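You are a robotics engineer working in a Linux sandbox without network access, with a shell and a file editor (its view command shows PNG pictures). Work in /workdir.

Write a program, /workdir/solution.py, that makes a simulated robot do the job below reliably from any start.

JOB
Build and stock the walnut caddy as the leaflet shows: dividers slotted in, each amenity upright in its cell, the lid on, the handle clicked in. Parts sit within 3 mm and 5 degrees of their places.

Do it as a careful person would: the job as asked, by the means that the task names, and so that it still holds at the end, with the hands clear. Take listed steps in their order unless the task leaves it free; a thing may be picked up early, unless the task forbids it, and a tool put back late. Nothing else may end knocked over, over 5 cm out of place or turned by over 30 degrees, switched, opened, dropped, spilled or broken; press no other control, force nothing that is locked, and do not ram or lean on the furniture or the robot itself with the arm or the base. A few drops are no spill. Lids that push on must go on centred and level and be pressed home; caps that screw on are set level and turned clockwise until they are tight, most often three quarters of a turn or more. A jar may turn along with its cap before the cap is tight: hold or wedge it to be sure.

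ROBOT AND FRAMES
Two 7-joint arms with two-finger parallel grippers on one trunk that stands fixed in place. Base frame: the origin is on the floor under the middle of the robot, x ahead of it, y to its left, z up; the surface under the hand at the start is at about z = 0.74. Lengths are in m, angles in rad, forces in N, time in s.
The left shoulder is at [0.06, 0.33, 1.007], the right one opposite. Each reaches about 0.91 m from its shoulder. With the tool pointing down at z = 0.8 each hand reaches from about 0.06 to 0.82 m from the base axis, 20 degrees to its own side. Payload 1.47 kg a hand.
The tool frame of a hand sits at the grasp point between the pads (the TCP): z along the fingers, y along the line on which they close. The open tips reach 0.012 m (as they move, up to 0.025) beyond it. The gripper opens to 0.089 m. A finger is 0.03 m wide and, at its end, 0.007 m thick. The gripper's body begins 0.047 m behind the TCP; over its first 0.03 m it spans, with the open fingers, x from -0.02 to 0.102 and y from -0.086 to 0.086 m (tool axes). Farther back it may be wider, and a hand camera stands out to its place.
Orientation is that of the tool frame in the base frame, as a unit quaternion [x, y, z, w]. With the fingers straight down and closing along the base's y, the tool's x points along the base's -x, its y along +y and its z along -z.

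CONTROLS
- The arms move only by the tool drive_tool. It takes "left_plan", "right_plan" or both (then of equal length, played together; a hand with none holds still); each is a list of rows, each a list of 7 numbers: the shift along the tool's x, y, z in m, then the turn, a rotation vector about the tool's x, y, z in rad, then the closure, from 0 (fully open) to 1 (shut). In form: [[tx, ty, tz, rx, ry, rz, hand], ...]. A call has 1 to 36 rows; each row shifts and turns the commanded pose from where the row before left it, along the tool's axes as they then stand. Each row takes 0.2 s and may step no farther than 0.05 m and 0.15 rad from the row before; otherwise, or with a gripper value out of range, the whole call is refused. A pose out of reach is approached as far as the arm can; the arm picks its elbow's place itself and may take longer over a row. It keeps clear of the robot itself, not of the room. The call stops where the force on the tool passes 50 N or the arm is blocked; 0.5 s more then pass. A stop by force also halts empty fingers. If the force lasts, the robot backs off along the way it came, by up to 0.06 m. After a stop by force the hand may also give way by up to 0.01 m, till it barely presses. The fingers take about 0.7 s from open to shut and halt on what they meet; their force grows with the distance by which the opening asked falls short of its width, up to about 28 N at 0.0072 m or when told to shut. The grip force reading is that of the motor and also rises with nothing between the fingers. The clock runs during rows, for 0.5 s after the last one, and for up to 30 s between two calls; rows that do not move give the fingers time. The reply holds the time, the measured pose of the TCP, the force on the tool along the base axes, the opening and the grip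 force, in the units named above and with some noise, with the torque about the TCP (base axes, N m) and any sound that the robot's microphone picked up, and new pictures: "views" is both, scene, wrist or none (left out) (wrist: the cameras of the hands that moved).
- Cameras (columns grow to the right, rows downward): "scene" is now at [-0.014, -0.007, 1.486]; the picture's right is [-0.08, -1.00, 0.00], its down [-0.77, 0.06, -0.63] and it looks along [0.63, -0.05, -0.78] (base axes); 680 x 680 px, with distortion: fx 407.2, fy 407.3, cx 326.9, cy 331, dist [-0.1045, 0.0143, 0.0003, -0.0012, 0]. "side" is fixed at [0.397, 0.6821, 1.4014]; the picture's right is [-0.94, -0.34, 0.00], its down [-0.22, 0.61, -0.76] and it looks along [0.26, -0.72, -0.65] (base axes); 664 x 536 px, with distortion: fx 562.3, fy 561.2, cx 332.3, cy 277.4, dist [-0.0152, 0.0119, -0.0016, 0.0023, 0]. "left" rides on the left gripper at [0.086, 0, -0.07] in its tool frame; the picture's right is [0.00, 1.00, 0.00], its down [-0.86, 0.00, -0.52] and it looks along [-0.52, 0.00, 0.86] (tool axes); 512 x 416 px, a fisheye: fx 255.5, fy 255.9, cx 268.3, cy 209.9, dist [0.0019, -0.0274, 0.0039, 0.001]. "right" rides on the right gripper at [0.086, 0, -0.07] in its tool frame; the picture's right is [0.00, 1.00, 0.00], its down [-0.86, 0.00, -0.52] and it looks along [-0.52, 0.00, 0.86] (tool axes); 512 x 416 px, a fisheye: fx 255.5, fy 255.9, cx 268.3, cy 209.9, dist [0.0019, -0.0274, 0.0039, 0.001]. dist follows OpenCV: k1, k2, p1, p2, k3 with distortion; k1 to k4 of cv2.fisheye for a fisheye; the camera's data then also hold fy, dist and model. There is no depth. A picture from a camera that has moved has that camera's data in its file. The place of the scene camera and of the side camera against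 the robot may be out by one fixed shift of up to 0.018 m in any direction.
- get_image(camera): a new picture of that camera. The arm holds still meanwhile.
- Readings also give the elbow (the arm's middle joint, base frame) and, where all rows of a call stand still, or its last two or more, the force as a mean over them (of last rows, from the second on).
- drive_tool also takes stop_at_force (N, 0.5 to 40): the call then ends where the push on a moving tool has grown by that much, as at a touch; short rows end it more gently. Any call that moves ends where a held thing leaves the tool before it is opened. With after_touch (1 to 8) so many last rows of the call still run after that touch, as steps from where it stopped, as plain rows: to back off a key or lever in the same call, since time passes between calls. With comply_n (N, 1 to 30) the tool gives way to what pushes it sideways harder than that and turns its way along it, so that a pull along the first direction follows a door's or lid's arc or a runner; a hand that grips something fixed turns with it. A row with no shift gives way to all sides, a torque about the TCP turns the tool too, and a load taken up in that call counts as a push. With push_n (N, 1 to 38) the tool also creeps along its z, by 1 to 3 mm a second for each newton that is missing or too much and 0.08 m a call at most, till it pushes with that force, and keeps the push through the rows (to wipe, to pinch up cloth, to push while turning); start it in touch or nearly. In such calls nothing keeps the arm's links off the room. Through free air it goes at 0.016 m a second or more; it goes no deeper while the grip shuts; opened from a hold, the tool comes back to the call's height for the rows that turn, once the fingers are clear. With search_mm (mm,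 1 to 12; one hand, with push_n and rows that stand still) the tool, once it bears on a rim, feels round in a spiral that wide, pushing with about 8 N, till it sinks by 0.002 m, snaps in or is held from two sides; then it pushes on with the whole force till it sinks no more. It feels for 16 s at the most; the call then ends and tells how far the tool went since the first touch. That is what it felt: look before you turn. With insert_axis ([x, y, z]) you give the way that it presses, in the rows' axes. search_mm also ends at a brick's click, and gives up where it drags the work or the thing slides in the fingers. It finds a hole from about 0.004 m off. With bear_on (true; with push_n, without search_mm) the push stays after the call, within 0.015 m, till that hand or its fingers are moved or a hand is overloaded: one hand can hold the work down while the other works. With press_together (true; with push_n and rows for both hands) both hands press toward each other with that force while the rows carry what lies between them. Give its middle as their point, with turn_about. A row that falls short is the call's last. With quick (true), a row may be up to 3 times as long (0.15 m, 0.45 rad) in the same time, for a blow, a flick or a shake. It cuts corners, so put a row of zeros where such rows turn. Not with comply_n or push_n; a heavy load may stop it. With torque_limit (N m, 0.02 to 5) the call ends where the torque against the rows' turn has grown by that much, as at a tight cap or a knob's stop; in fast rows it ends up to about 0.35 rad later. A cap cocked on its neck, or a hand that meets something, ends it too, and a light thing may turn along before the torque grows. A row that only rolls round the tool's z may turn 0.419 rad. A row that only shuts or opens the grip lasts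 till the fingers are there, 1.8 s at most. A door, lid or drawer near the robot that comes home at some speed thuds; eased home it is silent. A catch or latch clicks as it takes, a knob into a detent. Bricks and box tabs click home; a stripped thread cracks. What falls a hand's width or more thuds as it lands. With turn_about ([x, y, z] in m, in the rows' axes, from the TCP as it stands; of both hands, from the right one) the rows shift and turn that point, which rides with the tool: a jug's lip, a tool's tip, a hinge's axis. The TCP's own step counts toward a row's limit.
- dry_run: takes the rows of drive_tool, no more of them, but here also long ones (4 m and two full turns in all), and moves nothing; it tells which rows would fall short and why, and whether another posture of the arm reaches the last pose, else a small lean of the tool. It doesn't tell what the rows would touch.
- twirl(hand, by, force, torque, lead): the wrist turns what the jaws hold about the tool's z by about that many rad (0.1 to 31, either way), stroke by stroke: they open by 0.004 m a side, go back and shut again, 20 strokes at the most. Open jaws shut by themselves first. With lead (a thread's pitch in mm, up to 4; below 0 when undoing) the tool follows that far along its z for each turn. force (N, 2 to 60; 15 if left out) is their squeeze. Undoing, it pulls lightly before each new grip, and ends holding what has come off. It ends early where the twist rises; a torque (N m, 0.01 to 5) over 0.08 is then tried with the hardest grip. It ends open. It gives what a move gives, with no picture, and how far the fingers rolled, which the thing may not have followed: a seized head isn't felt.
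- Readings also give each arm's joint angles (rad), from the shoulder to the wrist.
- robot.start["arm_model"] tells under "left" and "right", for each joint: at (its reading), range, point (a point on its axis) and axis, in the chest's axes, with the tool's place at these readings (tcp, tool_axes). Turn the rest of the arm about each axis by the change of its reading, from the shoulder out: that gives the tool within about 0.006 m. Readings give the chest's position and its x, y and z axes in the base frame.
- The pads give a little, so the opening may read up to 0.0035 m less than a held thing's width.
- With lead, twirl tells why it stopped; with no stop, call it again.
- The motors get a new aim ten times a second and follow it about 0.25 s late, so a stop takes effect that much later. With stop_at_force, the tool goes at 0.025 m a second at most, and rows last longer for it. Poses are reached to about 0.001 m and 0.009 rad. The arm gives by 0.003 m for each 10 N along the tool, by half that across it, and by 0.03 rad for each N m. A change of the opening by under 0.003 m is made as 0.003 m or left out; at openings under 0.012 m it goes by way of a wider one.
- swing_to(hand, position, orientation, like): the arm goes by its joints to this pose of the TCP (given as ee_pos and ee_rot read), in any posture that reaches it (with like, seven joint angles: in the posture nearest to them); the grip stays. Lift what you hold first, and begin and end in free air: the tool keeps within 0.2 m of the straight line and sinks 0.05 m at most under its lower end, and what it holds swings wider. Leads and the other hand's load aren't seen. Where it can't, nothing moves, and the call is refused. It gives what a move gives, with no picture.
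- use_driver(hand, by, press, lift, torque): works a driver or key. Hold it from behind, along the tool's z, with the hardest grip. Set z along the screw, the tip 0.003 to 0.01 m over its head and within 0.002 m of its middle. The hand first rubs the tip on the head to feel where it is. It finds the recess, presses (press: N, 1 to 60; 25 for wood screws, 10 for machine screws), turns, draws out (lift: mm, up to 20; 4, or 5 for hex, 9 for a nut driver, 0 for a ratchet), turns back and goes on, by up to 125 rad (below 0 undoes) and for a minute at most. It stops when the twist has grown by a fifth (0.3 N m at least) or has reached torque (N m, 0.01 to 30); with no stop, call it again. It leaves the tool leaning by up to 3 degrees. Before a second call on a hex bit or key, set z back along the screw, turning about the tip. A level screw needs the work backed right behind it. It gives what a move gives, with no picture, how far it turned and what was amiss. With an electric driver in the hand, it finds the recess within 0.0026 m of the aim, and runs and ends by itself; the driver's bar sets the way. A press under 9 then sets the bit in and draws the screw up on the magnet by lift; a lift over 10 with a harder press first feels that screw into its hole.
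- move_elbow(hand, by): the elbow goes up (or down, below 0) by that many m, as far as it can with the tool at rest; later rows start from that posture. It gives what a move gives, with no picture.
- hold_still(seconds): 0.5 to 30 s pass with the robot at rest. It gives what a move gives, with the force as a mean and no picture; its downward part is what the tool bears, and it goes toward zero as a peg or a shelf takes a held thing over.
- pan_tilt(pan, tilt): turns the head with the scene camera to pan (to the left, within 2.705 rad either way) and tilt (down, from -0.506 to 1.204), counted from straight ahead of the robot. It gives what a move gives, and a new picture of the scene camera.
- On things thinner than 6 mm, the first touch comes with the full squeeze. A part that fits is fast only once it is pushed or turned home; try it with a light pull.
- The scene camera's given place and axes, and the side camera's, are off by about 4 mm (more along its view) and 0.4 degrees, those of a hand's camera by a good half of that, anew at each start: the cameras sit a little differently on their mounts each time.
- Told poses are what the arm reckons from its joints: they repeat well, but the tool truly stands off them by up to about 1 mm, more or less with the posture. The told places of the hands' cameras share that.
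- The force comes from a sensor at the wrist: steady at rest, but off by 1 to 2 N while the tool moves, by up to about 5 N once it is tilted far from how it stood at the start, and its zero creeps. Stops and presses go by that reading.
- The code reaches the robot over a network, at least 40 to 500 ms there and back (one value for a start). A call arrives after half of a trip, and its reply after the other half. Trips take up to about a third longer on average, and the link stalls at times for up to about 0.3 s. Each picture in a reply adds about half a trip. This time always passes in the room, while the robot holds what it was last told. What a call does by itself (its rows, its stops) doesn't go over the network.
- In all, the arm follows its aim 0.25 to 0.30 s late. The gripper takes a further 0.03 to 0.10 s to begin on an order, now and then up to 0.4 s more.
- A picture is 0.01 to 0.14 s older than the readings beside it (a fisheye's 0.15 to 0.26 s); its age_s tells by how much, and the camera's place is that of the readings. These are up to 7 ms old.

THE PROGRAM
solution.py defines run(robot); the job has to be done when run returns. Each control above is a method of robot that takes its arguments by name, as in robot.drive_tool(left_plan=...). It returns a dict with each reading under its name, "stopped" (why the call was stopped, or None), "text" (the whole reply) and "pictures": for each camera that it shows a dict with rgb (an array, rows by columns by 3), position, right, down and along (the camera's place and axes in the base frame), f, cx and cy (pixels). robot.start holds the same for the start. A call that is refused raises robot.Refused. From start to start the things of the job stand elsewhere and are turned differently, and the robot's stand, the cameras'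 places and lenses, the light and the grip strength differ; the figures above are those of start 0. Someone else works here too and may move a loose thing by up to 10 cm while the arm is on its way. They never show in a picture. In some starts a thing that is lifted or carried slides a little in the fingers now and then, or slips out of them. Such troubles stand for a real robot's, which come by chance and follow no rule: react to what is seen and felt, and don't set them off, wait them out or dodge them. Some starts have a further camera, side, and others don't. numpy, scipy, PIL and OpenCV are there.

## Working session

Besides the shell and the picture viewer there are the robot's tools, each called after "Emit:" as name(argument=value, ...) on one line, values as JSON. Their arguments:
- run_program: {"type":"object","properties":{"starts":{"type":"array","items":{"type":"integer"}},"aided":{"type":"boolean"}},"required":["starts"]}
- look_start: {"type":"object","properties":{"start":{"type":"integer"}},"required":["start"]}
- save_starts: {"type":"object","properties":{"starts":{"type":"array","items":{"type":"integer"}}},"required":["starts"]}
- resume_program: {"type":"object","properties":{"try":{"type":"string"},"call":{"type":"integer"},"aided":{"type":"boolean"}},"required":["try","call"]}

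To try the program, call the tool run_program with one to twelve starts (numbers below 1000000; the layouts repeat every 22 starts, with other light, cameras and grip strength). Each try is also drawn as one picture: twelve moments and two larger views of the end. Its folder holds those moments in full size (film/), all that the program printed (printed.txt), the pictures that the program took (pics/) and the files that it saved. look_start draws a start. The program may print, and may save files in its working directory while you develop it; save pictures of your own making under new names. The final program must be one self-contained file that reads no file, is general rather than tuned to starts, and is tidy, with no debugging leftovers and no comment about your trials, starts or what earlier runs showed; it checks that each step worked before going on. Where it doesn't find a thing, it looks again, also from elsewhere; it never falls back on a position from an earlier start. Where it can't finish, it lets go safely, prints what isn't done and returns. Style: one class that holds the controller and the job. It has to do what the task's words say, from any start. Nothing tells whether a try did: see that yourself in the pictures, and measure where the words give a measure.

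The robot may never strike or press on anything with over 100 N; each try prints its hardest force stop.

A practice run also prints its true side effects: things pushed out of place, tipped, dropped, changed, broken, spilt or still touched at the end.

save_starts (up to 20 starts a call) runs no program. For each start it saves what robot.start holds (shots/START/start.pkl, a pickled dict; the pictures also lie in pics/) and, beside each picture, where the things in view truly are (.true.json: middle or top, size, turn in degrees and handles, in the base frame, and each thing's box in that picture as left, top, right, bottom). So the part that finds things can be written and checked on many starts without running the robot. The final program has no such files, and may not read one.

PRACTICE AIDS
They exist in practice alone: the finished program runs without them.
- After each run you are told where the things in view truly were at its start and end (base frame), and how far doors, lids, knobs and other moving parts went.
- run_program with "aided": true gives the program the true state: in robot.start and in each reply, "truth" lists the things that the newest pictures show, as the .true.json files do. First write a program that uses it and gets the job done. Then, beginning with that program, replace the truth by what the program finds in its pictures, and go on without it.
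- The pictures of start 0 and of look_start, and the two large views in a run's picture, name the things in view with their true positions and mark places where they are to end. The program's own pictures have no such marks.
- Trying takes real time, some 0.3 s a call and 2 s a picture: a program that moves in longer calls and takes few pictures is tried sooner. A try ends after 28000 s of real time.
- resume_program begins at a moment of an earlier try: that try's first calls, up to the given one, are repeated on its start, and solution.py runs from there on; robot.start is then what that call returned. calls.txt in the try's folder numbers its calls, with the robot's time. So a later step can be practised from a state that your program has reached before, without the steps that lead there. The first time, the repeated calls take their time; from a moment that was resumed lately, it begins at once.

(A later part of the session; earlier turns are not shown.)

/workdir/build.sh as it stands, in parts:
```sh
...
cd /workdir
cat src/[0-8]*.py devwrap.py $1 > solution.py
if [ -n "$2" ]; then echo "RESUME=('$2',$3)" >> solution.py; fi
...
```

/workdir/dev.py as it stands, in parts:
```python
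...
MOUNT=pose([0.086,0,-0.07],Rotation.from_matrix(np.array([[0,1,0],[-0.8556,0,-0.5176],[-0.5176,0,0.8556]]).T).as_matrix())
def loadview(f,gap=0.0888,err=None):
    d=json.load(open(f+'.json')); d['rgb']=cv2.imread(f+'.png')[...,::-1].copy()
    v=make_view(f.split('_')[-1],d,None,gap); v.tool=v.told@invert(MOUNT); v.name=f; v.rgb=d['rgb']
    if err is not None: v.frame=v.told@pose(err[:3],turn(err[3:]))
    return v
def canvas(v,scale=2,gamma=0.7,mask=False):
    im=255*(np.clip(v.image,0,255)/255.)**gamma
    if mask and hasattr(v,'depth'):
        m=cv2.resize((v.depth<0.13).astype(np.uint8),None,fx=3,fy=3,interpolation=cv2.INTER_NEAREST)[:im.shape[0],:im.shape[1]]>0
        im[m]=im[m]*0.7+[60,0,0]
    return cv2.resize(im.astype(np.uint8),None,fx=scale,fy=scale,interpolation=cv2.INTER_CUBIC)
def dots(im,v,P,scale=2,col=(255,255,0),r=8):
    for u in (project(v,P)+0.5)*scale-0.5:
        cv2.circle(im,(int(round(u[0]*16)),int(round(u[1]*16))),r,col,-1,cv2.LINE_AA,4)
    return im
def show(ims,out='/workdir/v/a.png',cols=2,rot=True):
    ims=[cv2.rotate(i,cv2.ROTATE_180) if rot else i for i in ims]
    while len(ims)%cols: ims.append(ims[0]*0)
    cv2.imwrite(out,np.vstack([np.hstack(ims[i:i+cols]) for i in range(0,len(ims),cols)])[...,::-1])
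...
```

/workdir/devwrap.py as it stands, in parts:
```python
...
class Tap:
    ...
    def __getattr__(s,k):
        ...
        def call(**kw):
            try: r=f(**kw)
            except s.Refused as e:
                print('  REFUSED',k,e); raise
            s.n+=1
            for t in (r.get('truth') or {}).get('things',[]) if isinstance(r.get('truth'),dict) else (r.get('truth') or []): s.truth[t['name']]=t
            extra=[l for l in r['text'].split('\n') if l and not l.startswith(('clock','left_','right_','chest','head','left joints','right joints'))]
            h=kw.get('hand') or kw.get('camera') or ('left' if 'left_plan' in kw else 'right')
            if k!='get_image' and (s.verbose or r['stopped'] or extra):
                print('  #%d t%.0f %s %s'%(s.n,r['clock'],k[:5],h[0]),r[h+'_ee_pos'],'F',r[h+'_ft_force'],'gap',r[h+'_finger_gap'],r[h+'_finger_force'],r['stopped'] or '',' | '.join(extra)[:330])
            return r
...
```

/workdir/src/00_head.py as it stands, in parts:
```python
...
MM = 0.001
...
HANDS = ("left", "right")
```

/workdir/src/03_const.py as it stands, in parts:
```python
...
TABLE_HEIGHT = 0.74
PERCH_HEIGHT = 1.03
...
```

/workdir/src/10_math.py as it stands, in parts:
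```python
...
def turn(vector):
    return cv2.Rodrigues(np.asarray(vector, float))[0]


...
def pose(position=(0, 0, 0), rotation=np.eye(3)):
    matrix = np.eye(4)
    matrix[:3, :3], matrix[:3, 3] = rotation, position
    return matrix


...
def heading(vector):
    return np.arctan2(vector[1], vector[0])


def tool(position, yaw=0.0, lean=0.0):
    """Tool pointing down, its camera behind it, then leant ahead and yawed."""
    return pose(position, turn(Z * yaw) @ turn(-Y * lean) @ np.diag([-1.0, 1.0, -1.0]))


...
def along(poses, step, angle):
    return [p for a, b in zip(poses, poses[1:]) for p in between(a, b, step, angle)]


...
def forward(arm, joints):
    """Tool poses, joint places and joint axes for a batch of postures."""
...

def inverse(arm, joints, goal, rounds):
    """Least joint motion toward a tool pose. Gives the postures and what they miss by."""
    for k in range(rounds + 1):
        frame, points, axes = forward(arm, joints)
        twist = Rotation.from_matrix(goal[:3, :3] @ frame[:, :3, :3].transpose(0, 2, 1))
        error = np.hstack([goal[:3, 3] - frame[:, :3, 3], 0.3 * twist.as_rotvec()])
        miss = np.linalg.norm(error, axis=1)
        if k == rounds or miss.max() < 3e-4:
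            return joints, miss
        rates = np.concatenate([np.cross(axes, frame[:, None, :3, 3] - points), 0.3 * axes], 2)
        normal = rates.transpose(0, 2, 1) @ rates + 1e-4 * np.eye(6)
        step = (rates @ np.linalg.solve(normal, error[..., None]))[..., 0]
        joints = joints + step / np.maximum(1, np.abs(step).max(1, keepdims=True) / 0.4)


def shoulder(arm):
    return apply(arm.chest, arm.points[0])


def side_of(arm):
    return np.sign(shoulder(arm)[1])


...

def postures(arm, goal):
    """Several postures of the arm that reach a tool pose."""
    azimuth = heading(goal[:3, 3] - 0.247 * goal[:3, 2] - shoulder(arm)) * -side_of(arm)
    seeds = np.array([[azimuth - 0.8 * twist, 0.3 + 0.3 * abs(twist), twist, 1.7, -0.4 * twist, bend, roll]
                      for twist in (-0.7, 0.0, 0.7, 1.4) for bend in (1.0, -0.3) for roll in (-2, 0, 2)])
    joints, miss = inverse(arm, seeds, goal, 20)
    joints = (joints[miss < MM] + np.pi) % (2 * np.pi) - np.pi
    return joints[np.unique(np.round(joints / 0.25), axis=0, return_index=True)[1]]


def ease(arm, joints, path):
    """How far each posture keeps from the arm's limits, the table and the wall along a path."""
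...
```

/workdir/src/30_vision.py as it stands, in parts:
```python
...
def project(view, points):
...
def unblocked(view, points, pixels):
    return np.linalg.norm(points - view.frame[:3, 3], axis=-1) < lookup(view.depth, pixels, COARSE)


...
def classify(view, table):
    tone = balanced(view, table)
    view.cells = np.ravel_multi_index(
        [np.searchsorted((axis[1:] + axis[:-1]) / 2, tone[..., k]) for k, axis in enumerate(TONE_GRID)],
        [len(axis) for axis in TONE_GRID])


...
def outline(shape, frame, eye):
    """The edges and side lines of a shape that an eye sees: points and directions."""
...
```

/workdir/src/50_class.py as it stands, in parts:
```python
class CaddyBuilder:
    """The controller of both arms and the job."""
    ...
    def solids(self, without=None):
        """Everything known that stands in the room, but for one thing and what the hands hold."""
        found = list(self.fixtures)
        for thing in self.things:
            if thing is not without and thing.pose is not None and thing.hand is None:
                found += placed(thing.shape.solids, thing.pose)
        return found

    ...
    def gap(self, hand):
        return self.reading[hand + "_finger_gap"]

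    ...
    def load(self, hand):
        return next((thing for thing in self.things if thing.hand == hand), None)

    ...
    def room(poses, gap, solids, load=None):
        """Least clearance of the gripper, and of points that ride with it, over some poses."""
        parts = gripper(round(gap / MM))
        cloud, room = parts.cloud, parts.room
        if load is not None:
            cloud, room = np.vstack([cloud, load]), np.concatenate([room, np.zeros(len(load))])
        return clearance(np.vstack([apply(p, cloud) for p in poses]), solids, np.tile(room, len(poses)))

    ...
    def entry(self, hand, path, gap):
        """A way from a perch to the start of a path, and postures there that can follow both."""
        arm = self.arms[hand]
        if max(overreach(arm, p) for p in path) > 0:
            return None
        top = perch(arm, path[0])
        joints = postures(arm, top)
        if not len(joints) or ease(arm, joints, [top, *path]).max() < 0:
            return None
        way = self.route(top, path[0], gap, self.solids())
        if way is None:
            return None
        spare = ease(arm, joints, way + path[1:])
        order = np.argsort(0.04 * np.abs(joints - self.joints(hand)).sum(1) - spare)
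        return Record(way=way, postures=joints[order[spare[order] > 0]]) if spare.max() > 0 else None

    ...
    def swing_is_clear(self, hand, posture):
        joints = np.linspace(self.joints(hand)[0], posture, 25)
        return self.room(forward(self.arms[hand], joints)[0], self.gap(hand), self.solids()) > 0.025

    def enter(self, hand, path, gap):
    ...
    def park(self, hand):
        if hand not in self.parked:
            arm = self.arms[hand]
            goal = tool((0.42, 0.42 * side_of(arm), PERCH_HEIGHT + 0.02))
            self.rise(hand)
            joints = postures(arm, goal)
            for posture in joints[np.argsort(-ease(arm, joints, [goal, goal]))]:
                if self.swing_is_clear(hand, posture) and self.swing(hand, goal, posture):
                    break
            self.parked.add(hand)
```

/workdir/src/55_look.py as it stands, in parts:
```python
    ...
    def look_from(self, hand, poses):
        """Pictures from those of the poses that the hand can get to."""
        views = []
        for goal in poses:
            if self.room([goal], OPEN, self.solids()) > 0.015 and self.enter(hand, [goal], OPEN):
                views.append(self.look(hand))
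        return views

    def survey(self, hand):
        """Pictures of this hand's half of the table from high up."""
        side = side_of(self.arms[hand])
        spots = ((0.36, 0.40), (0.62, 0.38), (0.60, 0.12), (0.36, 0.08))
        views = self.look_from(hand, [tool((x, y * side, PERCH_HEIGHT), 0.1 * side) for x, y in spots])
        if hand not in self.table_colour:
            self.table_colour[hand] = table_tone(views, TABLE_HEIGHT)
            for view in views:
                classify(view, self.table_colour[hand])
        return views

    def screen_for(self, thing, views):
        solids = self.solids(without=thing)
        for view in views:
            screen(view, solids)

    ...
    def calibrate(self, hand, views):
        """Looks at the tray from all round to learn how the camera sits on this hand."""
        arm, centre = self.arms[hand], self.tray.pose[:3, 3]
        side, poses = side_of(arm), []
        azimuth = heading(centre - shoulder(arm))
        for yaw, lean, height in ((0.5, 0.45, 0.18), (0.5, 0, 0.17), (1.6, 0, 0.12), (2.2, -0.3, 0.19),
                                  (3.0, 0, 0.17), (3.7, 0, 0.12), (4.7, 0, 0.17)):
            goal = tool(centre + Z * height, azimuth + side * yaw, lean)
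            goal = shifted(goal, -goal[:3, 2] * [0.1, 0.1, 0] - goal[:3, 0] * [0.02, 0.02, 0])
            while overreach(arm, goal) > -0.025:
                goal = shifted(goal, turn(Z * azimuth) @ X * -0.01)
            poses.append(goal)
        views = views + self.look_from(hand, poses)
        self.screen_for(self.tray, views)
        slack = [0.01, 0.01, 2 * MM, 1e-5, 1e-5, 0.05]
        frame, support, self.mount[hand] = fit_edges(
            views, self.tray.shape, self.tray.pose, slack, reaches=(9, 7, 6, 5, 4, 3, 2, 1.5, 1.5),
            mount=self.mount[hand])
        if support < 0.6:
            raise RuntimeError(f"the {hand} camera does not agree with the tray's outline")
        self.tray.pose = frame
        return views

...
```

Emit:
run_program(starts=[14])

```text
start 14: the program ran to its end; ended at 110 s after 53 calls; force stops 0; side effects: none; picture: runs/008_start14/film.png
truly, at the start (base frame, m): long divider middle [0.73, 0.135, 0.767], turned -90.0 degrees; long divider middle [0.768, 0.135, 0.767], turned -90.0 degrees; short divider middle [0.655, 0.445, 0.767], turned 0.0 degrees; short divider middle [0.655, 0.4, 0.767], turned 0.0 degrees; short divider middle [0.655, 0.355, 0.767], turned 0.0 degrees; mouth rinse middle [0.744, -0.277, 0.756], turned -3.0 degrees; hair balm middle [0.781, -0.028, 0.798], turned -95.0 degrees; bath foam middle [0.686, -0.263, 0.756], turned -177.0 degrees; hand cream middle [0.872, -0.125, 0.757], turned 92.0 degrees; sewing kit carton middle [0.619, -0.172, 0.785], turned -97.0 degrees; shoe sponge carton middle [0.687, -0.117, 0.785], turned -159.0 degrees; cotton buds carton middle [0.619, -0.1, 0.785], turned -87.0 degrees; shaving foam carton middle [0.698, -0.017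, 0.785], turned -71.0 degrees; face scrub pot middle [0.443, -0.114, 0.763], turned 12.0 degrees; body butter pot middle [0.518, -0.192, 0.775], turned 10.0 degrees; foot soak pot middle [0.619, -0.028, 0.775], turned -90.0 degrees
truly, at the end (base frame, m): long divider middle [0.73, 0.135, 0.767], turned -90.0 degrees; long divider middle [0.768, 0.135, 0.767], turned -90.0 degrees; short divider middle [0.655, 0.445, 0.767], turned 0.0 degrees; short divider middle [0.655, 0.4, 0.767], turned 0.0 degrees; short divider middle [0.655, 0.355, 0.767], turned 0.0 degrees; mouth rinse middle [0.744, -0.277, 0.756], turned -3.0 degrees; hair balm middle [0.781, -0.028, 0.798], turned -95.0 degrees; bath foam middle [0.686, -0.263, 0.756], turned -177.0 degrees; hand cream middle [0.872, -0.125, 0.757], turned 92.0 degrees; sewing kit carton middle [0.619, -0.172, 0.785], turned -97.0 degrees; shoe sponge carton middle [0.687, -0.117, 0.785], turned -159.0 degrees; cotton buds carton middle [0.619, -0.1, 0.785], turned -87.0 degrees; shaving foam carton middle [0.698, -0.017, 0.785], turned -71.0 degrees; face scrub pot middle [0.443, -0.114, 0.763], turned 12.0 degrees; body butter pot middle [0.518, -0.192, 0.775], turned 10.0 degrees; foot soak pot middle [0.619, -0.028, 0.775], turned -90.0 degrees
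1
  #39 t89 swing r [0.4577, 0.0345, 1.0298] F [-0.3, 0.1, -0.2] gap 0.0888 0.2  stops so far: 1
  #40 t91 drive r [0.583, 0.1497, 0.9313] F [-0.1, 0.1, 0.1] gap 0.0888 0.1  stops so far: 1
  #42 t94 drive r [0.5679, 0.1068, 0.9213] F [-0.1, 0.5, 0.2] gap 0.0888 0.1  stops so far: 1
  #44 t97 drive r [0.5835, 0.1069, 0.8724] F [-0.1, 0.3, 0.0] gap 0.0888 0.1  stops so far: 1
  #46 t100 drive r [0.613, 0.1071, 0.9416] F [0.1, 0.0, 0.1] gap 0.0888 0.1  stops so far: 1
  #48 t103 drive r [0.5652, 0.1133, 0.9218] F [-0.1, 0.3, 0.0] gap 0.0888 0.2  stops so far: 1
  #50 t106 drive r [0.5661, 0.1316, 0.872] F [-0.1, 0.2, -0.1] gap 0.0888 0.0  stops so far: 1
  #52 t110 drive r [0.55, 0.1301, 0.9216] F [-0.2, 0.3, -0.1] gap 0.0888 0.0  stops so far: 1
tray [0.6082 0.1551 0.7520] tilt 0.0 az -97 yaw -0.0 {'left': array([ 0.0003, -0.0018, -0.005 , -0.0041,  0.0013,  0.002 ]), 'right': array([ 0.0021,  0.001 , -0.0017, -0.0007, -0.0009,  0.    ])} [15, 17, 20, 22, 24, 26, 28, 30, 32, 34, 36, 4, 6, 9, 11, 41, 43, 45, 47, 49, 51, 53]
== mark bearings call 53 t110 cpu 3
long divider True 1.29 [0.7302 0.1355 0.7522] tilt 0.1 az -164 yaw 90.0 1.0
long divider True 1.23 [0.7679 0.1355 0.7524] tilt 0.1 az -7 yaw 90.0 0.9
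short divider True 1.2 [0.7301 0.1492 0.7522] tilt 0.0 az -175 yaw 90.0 1.0
short divider True 1.2 [0.7301 0.1493 0.7522] tilt 0.0 az 173 yaw 90.0 1.0
short divider True 1.2 [0.7300 0.1097 0.7527] tilt 0.0 az -144 yaw 90.0 1.0
handle True 1.06 [0.8057 0.3349 0.7598] tilt 0.1 az -77 yaw 90.4 1.1
mouth rinse True 1.07 [0.7463 -0.2323 0.7569] tilt 88.3 az -92 yaw 91.7 1.0
hair balm True 1.21 [0.7826 -0.0293 0.7516] tilt 0.1 az 113 yaw 0.0 1.0
bath foam True 1.06 [0.6867 -0.2174 0.7567] tilt 88.3 az -90 yaw 90.9 1.0
hand cream True 0.95 [0.8809 -0.0661 0.7568] tilt 89.8 az 101 yaw 98.6 1.4
sewing kit True 1.24 [0.6191 -0.1718 0.7517] tilt 0.0 az -117 yaw -6.9 1.1
shoe sponge True 1.08 [0.6877 -0.1178 0.7510] tilt 0.1 az 137 yaw 21.7 1.1
cotton buds True 1.3 [0.6195 -0.1004 0.7514] tilt 0.1 az 73 yaw 3.0 1.0
shaving foam True 1.36 [0.6988 -0.0179 0.7513] tilt 0.1 az 112 yaw 19.4 1.0
face scrub True 1.17 [0.4435 -0.1136 0.7396] tilt 0.1 az 48 yaw -0.0 0.9
body butter True 1.25 [0.5179 -0.1922 0.7516] tilt 0.1 az 92 yaw 0.0 0.9
foot soak True 1.0 [0.6195 -0.0284 0.7513] tilt 0.2 az 82 yaw -0.0 1.0
cream jar True 1.2 [0.4621 -0.0399 0.7399] tilt 0.1 az 17 yaw -0.0 0.9
lid True 0.85 [0.4875 0.3827 0.7507] tilt 0.0 az -47 yaw 0.0 0.6
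== mark end call 53 t110 cpu 22
```

```bash
cd /workdir; head -5 runs/008_start14/printed.txt | cut -c1-500; cat >> dev.py <<'E'
for _f in sorted(glob.glob('/workdir/src/[5-8]*.py')): _src=globals().get('_src','')+open(_f).read()
exec(_src)
def loadrun(run,state=None):
    M=pickle.load(open(f'/workdir/runs/{run}/metas.pkl','rb'))
    j=CaddyBuilder.__new__(CaddyBuilder); vars(j).update(M['state'] if state is None else pickle.load(open(f'/workdir/runs/{run}/state_{state:03d}.pkl','rb'))); j.metas=M['metas']; j.run=run
    off=0
    def view(n):
        m=j.metas[n]; f=f'/workdir/runs/{run}/pics/{n:03d}_{m["hand"]}'
        v=loadview(f,m['gap'],j.mount[m['hand']]); v.tool=m['tool']; v.n=n; classify(v,j.table_colour[m['hand']]); return v
    j.view=view
    return j
def overlay(j,v,scale=1,things=None):
    im=canvas(v,scale)
    for t in things or j.things:
        if t.pose is None: continue
        j.screen_for(t,[v]); p,_=outline(t.shape,t.pose,v.frame[:3,3]); dots(im,v,p[unblocked(v,p,project(v,p))][::(2 if scale==1 else 1)],scale,r=6)
    im=cv2.rotate(im,cv2.ROTATE_180); cv2.putText(im,str(v.n),(5,20),0,0.7,(0,255,255),2); return cv2.rotate(im,cv2.ROTATE_180)
E
cat > t.py <<'E'
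from dev import *
j=loadrun('008_start14')
show([overlay(j,j.view(n)) for n in (4,6,9,11,15,17,20,22,41)],cols=3)
E
python t.py
```

```text
  #12 t34 swing r [0.2455, -0.3416, 1.0009] F [1.6, -3.0, -0.2] gap 0.0888 0.1 stopped (right hand): the arm was blocked; the commanded pose is now the measured one the right wrist leant on something, up to 63 N | stops so far: 1 | stopped (right hand): the arm was blocked; the commanded pose is now the measured one
  #13 t37 swing r [0.4205, -0.4197, 1.0498] F [-0.3, 0.1, 0.1] gap 0.0888 0.1  stops so far: 1
  #14 t39 drive l [0.3602, 0.3999, 1.0302] F [0.1, 0.0, 0.1] gap 0.0888 0.0  stops so far: 1
  #16 t42 drive l [0.6204, 0.3801, 1.0301] F [-0.1, -0.2, 0.1] gap 0.0888 0.2  stops so far: 1
  #18 t49 swing l [0.5633, 0.1345, 1.0301] F [0.1, -0.2, 0.3] gap 0.0888 0.0  stops so far: 1Traceback (most recent call last):
  File "/workdir/t.py", line 3, in <module>
    show([overlay(j,j.view(n)) for n in (4,6,9,11,15,17,20,22,41)],cols=3)
                    ~~~~~~^^^
  File "/workdir/dev.py", line 41, in view
    v=loadview(f,m['gap'],j.mount[m['hand']]); v.tool=m['tool']; v.n=n; classify(v,j.table_colour[m['hand']]); return v
  File "/workdir/dev.py", line 6, in loadview
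    d=json.load(open(f+'.json')); d['rgb']=cv2.imread(f+'.png')[...,::-1].copy()
                ~~~~^^^^^^^^^^^
FileNotFoundError: [Errno 2] No such file or directory: '/workdir/runs/008_start14/pics/004_right.json'
```

```bash
cd /workdir; ls runs/008_start14 runs/008_start14/pics runs/008_start14/film | tr '\n' ' '; head -16 runs/008_start14/calls.txt; python - <<'E'
from dev import *
j=loadrun('008_start14')
import re
arm=j.arms['right']
for g in (tool((0.60,-0.12,1.03),-0.1),tool((0.36,-0.08,1.03),-0.1),tool((0.42,-0.42,1.05))):
    q=postures(arm,g); e=ease(arm,q,[g,g]); print(np.c_[q,e][np.argsort(-e)].round(2)[:6])
E
```

```text
runs/008_start14: calls.txt film film.png metas.pkl pics printed.txt solution.py state_053.pkl  runs/008_start14/film: 00_0s.png 01_13s.png 02_18s.png 03_35s.png 04_42s.png 05_57s.png 06_63s.png 07_76s.png 08_82s.png 09_94s.png 10_100s.png 11_110s.png  runs/008_start14/pics: 000_left.json 000_left.png 000_right.json 000_right.png 000_scene.json 000_scene.png 000_side.json 000_side.png 006_right.json 006_right.png 009_right.json 009_right.png 013_right.json 013_right.png 015_right.json 015_right.png 020_left.json 020_left.png 023_left.json 023_left.png 027_left.json 027_left.png 029_left.json 029_left.png 032_left.json 032_left.png 034_left.json 034_left.png 037_left.json 037_left.png 039_left.json 039_left.png 042_left.json 042_left.png 044_left.json 044_left.png 047_left.json 047_left.png 054_right.json 054_right.png 057_right.json 057_right.png 059_right.json 059_right.png 062_right.json 062_right.png 064_right.json 064_right.png 067_right.json 067_right.png 069_right.json 069_right.png 1 6.1 s swing_to
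2 12.7 s swing_to
3 14.6 s drive_tool
4 14.8 s get_image
5 17.7 s drive_tool
6 17.9 s get_image
7 24.5 s swing_to
8 26.2 s drive_tool
9 26.3 s get_image
10 29.3 s drive_tool
11 29.4 s get_image
12 34.5 s swing_to
13 36.8 s swing_to
14 38.7 s drive_tool
15 38.9 s get_image
16 41.8 s drive_tool
[[-0.45  0.7   1.27  1.35 -0.66  1.55 -2.29  0.6 ]
 [-0.46  1.14  1.81  1.3  -1.2   1.89 -2.08  0.6 ]
 [-0.48  1.05  1.71  1.31 -1.08  1.81 -2.11  0.6 ]
 [-0.49  0.94  1.59  1.32 -0.96  1.73 -2.15  0.6 ]
 [-0.41  0.63  1.17  1.36 -0.57  1.51 -2.33  0.6 ]
 [-0.4   0.61  1.13  1.37 -0.54  1.5  -2.35  0.58]]
[[-1.45  0.47  2.32  2.15 -0.35  1.34 -2.03  0.6 ]
 [-1.33  0.54  2.24  2.14 -0.42  1.37 -1.97  0.6 ]
 [ 0.67 -0.3   0.02  2.16  0.01  1.28 -2.35  0.58]
 [-1.27  0.58  2.21  2.14 -0.46  1.39 -1.93  0.57]
 [ 0.57 -0.3   0.11  2.16  0.03  1.28 -2.38  0.56]
 [ 1.38 -0.37 -0.59  2.16 -0.21  1.3  -2.16  0.53]]
[[ 1.18  1.22 -2.22  2.07  0.92  1.91  2.02  0.59]
 [ 1.74  0.66 -2.28  2.14  0.48  1.48  2.44  0.5 ]
 [-1.12 -0.51  0.7   2.15  0.32  1.4   2.59  0.34]
 [-0.98 -0.46  0.59  2.16  0.25  1.38  2.66  0.28]
 [-0.71 -0.4   0.38  2.16  0.15  1.35  2.76  0.18]
 [-2.06  0.79  2.21  2.12 -0.6   1.56 -2.81  0.12]]
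```

View /workdir/runs/008_start14/film.png

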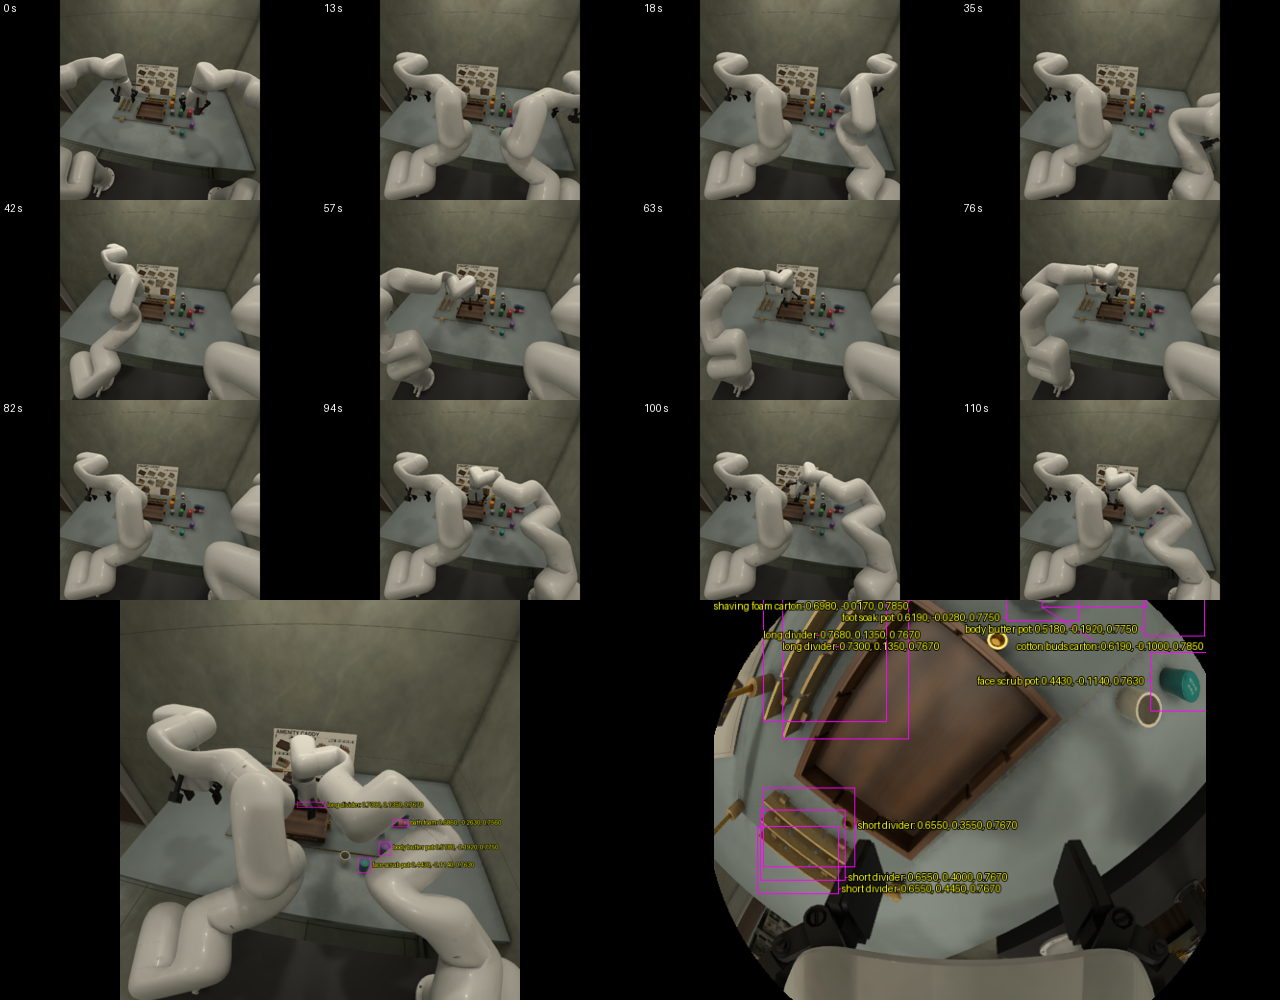

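```bash
cd /workdir; python - <<'E'
s=open('src/10_math.py').read()
s=s.replace('def inverse(arm, joints, goal, rounds):','def inverse(arm, joints, goal, rounds, locked=()):')
s=s.replace('''        normal = rates.transpose''','''        rates[:, list(locked)] = 0
        normal = rates.transpose''')
a=s.index('def postures')
s=s[:a]+'''def azimuth(arm, point):
    return heading(point - shoulder(arm))


def postures(arm, goal):
    """Postures with the elbow up that reach a tool pose."""
    swivel = -side_of(arm) * azimuth(arm, goal[:3, 3] - 0.247 * goal[:3, 2])
    seeds = np.array([[swivel - 0.8 * twist, 0.3, twist, 1.7, -0.3 * twist, bend, roll]
                      for twist in (-0.6, -0.2, 0.2, 0.6, 1.0) for bend in (1.0, -0.3) for roll in (-2, 0, 2)])
    joints, miss = inverse(arm, seeds, goal, 20, locked=[2])
    joints = (joints[miss < MM] + np.pi) % (2 * np.pi) - np.pi
    return joints[np.unique(np.round(joints / 0.2), axis=0, return_index=True)[1]]


def link_room(arm, joints):
    """How far elbow and hand keep from the table, the walls and the robot, in units of 0.2 m."""
    frame, points, _ = forward(arm, joints)
    elbow, wrist = points[:, 3], points[:, 5]
    hand = np.stack([wrist, points[:, 6], frame[:, :3, 3]], 1)
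    return 5 * np.min([wrist[:, 2] - TABLE_HEIGHT - 0.13, wrist[:, 0] - 0.08, elbow[:, 2] - 1.0,
                       0.56 - np.abs(elbow[:, 1]), side_of(arm) * elbow[:, 1] - 0.05,
                       np.linalg.norm((hand - shoulder(arm))[..., :2], axis=2).min(1) - 0.21], 0)


def ease(arm, joints, path):
    """How far each posture keeps from all limits while it follows a path; below 0, it can't."""
    low = np.maximum(arm.low + 0.12, [-1.7, -0.9, -1.4, 0.55, -2.6, -1.2, -4])
    high = np.minimum(arm.high - 0.12, [2.2, 1.7, 1.7, 2.85, 2.6, 2.5, 4])
    spare = np.full(len(joints), 0.6)
    for goal in along(path, 0.05, 0.2):
        before = joints
        joints, miss = inverse(arm, joints, goal, 4)
        spare = np.min([spare, (joints - low).min(1), (high - joints).min(1), 500 * (1.5 * MM - miss),
                        1.0 - np.abs(joints - before).max(1), link_room(arm, joints)], 0)
        if spare.max() < 0:
            break
    return spare


def overhead(arm, x, y, height=PERCH_HEIGHT):
    """A tool pose that points down here, facing ahead as nearly as the wrist's roll allows."""
    side = side_of(arm)
    return tool((x, y, height), side * max(0.0, side * azimuth(arm, np.array([x, y, 0])) + 0.45))
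'''
open('src/10_math.py','w').write(s)
s=open('src/50_class.py').read()
s=s.replace('''        joints = np.linspace(self.joints(hand)[0], posture, 25)
        return self.room(forward(self.arms[hand], joints)[0], self.gap(hand), self.solids()) > 0.025
''','''        arm, joints = self.arms[hand], np.linspace(self.joints(hand)[0], posture, 25)
        links = link_room(arm, joints)
        return (links.min() >= min(0, links[0] - 0.05)
                and self.room(forward(arm, joints)[0], self.gap(hand), self.solids()) > 0.025)
''')
s=s.replace('goal = tool((0.42, 0.42 * side_of(arm), PERCH_HEIGHT + 0.02))','goal = overhead(arm, 0.40, 0.42 * side_of(arm))')
s=s.replace('''            for posture in joints[np.argsort(-ease(arm, joints, [goal, goal]))]:''','''            merit = ease(arm, joints, [goal, goal]) - 0.04 * np.abs(joints - self.joints(hand)).sum(1)
            for posture in joints[np.argsort(-merit)]:''')
open('src/50_class.py','w').write(s)
s=open('src/55_look.py').read()
s=s.replace('''        side = side_of(self.arms[hand])
        spots = ((0.36, 0.40), (0.62, 0.38), (0.60, 0.12), (0.36, 0.08))
        views = self.look_from(hand, [tool((x, y * side, PERCH_HEIGHT), 0.1 * side) for x, y in spots])''','''        arm = self.arms[hand]
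        spots = ((0.40, 0.42), (0.66, 0.36), (0.62, 0.12), (0.38, 0.08))
        views = self.look_from(hand, [overhead(arm, x, y * side_of(arm)) for x, y in spots])''')
s=s.replace("azimuth = heading(centre - shoulder(arm))","outward = azimuth(arm, centre)").replace("azimuth + side * yaw","outward + side * yaw").replace("turn(Z * azimuth) @ X","turn(Z * outward) @ X")
open('src/55_look.py','w').write(s)
s=open('dev.py').read()
s=s.replace('''f=f'/workdir/runs/{run}/pics/{n:03d}_{m["hand"]}\'''','''f=min(pos[m['hand']],key=lambda f:np.linalg.norm(pos[m['hand']][f]-(m['tool']@MOUNT)[:3,3])+1e-6*abs(list(pos[m['hand']]).index(f)-[k for k in j.metas if j.metas[k]['hand']==m['hand']].index(n)))''')
s=s.replace("    off=0\n","    pos={h:{f[:-5]:np.array(json.load(open(f))['position']) for f in sorted(glob.glob(f'/workdir/runs/{run}/pics/*_{h}.json')) if '/000_' not in f} for h in HANDS}\n")
s=s.replace("f=min(pos","ks=[k for k in j.metas if j.metas[k]['hand']==m['hand']]; fs=list(pos[m['hand']]); f=fs[ks.index(n)-len(ks)] if len(fs)>=len(ks) else min(pos")
open('dev.py','w').write(s)
s=open('devwrap.py').read()
s=s.replace("'right joints'))]","'right joints','stops so far'))]").replace("' | '.join(extra)[:330])","' | '.join(extra)[:330],r[h+'_joint angles'] if r['stopped'] or 'reach' in r['text'] else '')")
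open('devwrap.py','w').write(s)
E
cat > t.py <<'E'
from dev import *
class R: pass
for i in range(24):
    r=R(); r.start=pickle.load(open(f'shots/{i}/start.pkl','rb')); j=CaddyBuilder(r); o=''
    for h in HANDS:
        arm=j.arms[h]; goal=overhead(arm,0.40,0.42*side_of(arm)); q=postures(arm,goal)
        merit=ease(arm,q,[goal,goal])-0.04*np.abs(q-j.joints(h)).sum(1); q=q[np.argsort(-merit)]
        o+=' %s %s'%(j.joints(h)[0].round(1),''.join(str(int(j.swing_is_clear(h,p))) for p in q))
    print(i,o)
print(q.round(2))
j=loadrun('008_start14')
show([overlay(j,j.view(n)) for n in (4,6,9,11,15,17,20,22,41)],cols=3)
E
python t.py
```

```text
0  [ 0.7 -0.3 -0.3  2.1 -0.1  1.3 -2.7] 111111111 [ 1.5 -0.5 -0.9  2.1 -0.4  1.4 -2.4] 111111111
1  [ 0.1  0.2  0.5  1.7 -0.1  1.3 -2.6] 111111111 [ 1.2 -0.6 -1.   2.2 -0.5  1.4 -2.7] 111111111
2  [ 1.1 -0.5 -0.4  2.1 -0.2  1.5 -2.4] 111111111 [ 1.4 -0.4 -0.9  2.1 -0.3  1.3 -2.5] 111111111
3  [ 0.7 -0.1 -0.2  2.1 -0.   1.2 -2.6] 111111111 [ 2.  -0.6 -1.5  1.8 -0.7  1.4 -2.6] 111111111
4  [ 1.1 -0.5 -0.9  2.  -0.4  1.5 -2.8] 111111111 [-0.9 -0.6  0.2  2.3  0.1  1.5  2.4] 111111111
5  [ 1.1 -0.5 -0.4  2.1 -0.2  1.5 -2.4] 111111111 [-0.7 -0.3 -0.1  2.2 -0.   1.2  2.4] 111111111
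6  [ 0.7 -0.1  0.1  1.9  0.   1.3 -2.4] 111111111 [-1.1 -0.7  0.8  2.2  0.5  1.5  2.6] 111111111
7  [ 0.7 -0.2 -0.2  2.1 -0.1  1.2 -2.7] 111111111 [ 1.5 -0.4 -0.9  2.  -0.3  1.4 -2.4] 111111111
8  [ 0.5 -0.1  0.   2.   0.   1.3 -2.6] 111111111 [ 1.5 -0.8 -0.9  2.  -0.6  1.7 -2.4] 111011111
9  [ 0.8 -0.2 -0.3  2.  -0.1  1.3 -2.6] 111111111 [ 1.6 -0.8 -1.1  2.1 -0.7  1.5 -2.4] 111011111
10  [ 1.1 -0.5 -0.4  2.1 -0.2  1.5 -2.4] 111111111 [ 1.1 -0.5 -0.4  2.1 -0.2  1.5 -2.4] 111111111
11  [ 0.6 -0.1  0.1  1.9  0.   1.4 -2.4] 111111111 [ 1.2 -0.5 -0.9  2.1 -0.4  1.4 -2.7] 111111111
12  [ 0.7 -0.2 -0.2  2.1 -0.   1.3 -2.6] 111111111 [ 1.4 -0.6 -0.8  2.2 -0.4  1.3 -2.4] 111111111
13  [ 1.  -0.5 -0.4  2.1 -0.2  1.5 -2.4] 111111111 [ 1.4 -0.6 -0.8  2.  -0.4  1.5 -2.4] 111111111
14  [ 1.2 -0.5 -0.9  2.1 -0.4  1.4 -2.7] 111111111 [ 0.9 -0.2 -0.4  2.  -0.1  1.3 -2.6] 111111111
15  [ 0.7 -0.2 -0.2  2.2 -0.1  1.2 -2.7] 111111111 [ 1.4 -0.5 -0.8  2.  -0.4  1.5 -2.4] 111111111
16  [ 0.7 -0.2 -0.2  2.  -0.1  1.4 -2.7] 111111111 [-0.9 -0.3  0.1  2.   0.   1.4  2.3] 111111111
17  [ 0.7 -0.3 -0.3  2.1 -0.1  1.3 -2.7] 111111111 [-0.7 -0.3 -0.1  2.2 -0.   1.2  2.4] 111111111
18  [ 0.7 -0.2 -0.2  2.1 -0.1  1.3 -2.7] 111111111 [ 1.3 -0.7 -0.8  2.2 -0.5  1.5 -2.4] 111111111
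19  [ 0.7 -0.3 -0.3  2.  -0.1  1.4 -2.7] 111111111 [-0.8 -0.6  0.1  2.5  0.1  1.3  2.4] 111111111
20  [ 0.5 -0.1  0.   1.9  0.   1.3 -2.6] 111111111 [-1.   0.7  1.5  1.7 -0.7  1.4 -2.6] 111111111
21  [ 0.7 -0.3 -0.2  2.1 -0.1  1.3 -2.7] 111111111 [-0.9  0.7  1.5  1.6 -0.7  1.5 -2.6] 111111111
22  [ 0.7 -0.3 -0.3  2.1 -0.1  1.3 -2.7] 111111111 [ 1.5 -0.4 -0.9  2.  -0.3  1.4 -2.4] 111111111
23  [ 0.5 -0.   0.1  1.9  0.   1.3 -2.6] 111111111 [ 1.1 -0.5 -0.9  2.1 -0.4  1.4 -2.8] 111111111
[[ 0.49 -0.54 -0.6   2.27 -0.3   1.35 -2.4 ]
 [-0.02 -0.44 -0.2   2.28 -0.09  1.3  -2.61]
 [-0.5  -0.44  0.2   2.28  0.09  1.3  -2.78]
 [-1.01 -0.54  0.6   2.27  0.3   1.35 -2.98]
 [ 0.29  0.1  -0.6   1.76 -3.08 -1.3   0.39]
 [-0.07  0.09 -0.2   1.76 -3.12 -1.3   0.43]
 [-1.16  0.14  1.    1.76  3.02 -1.3   0.58]
 [-0.81  0.1   0.6   1.76  3.08 -1.3   0.51]
 [-0.44  0.09  0.2   1.76  3.12 -1.3   0.47]]
```

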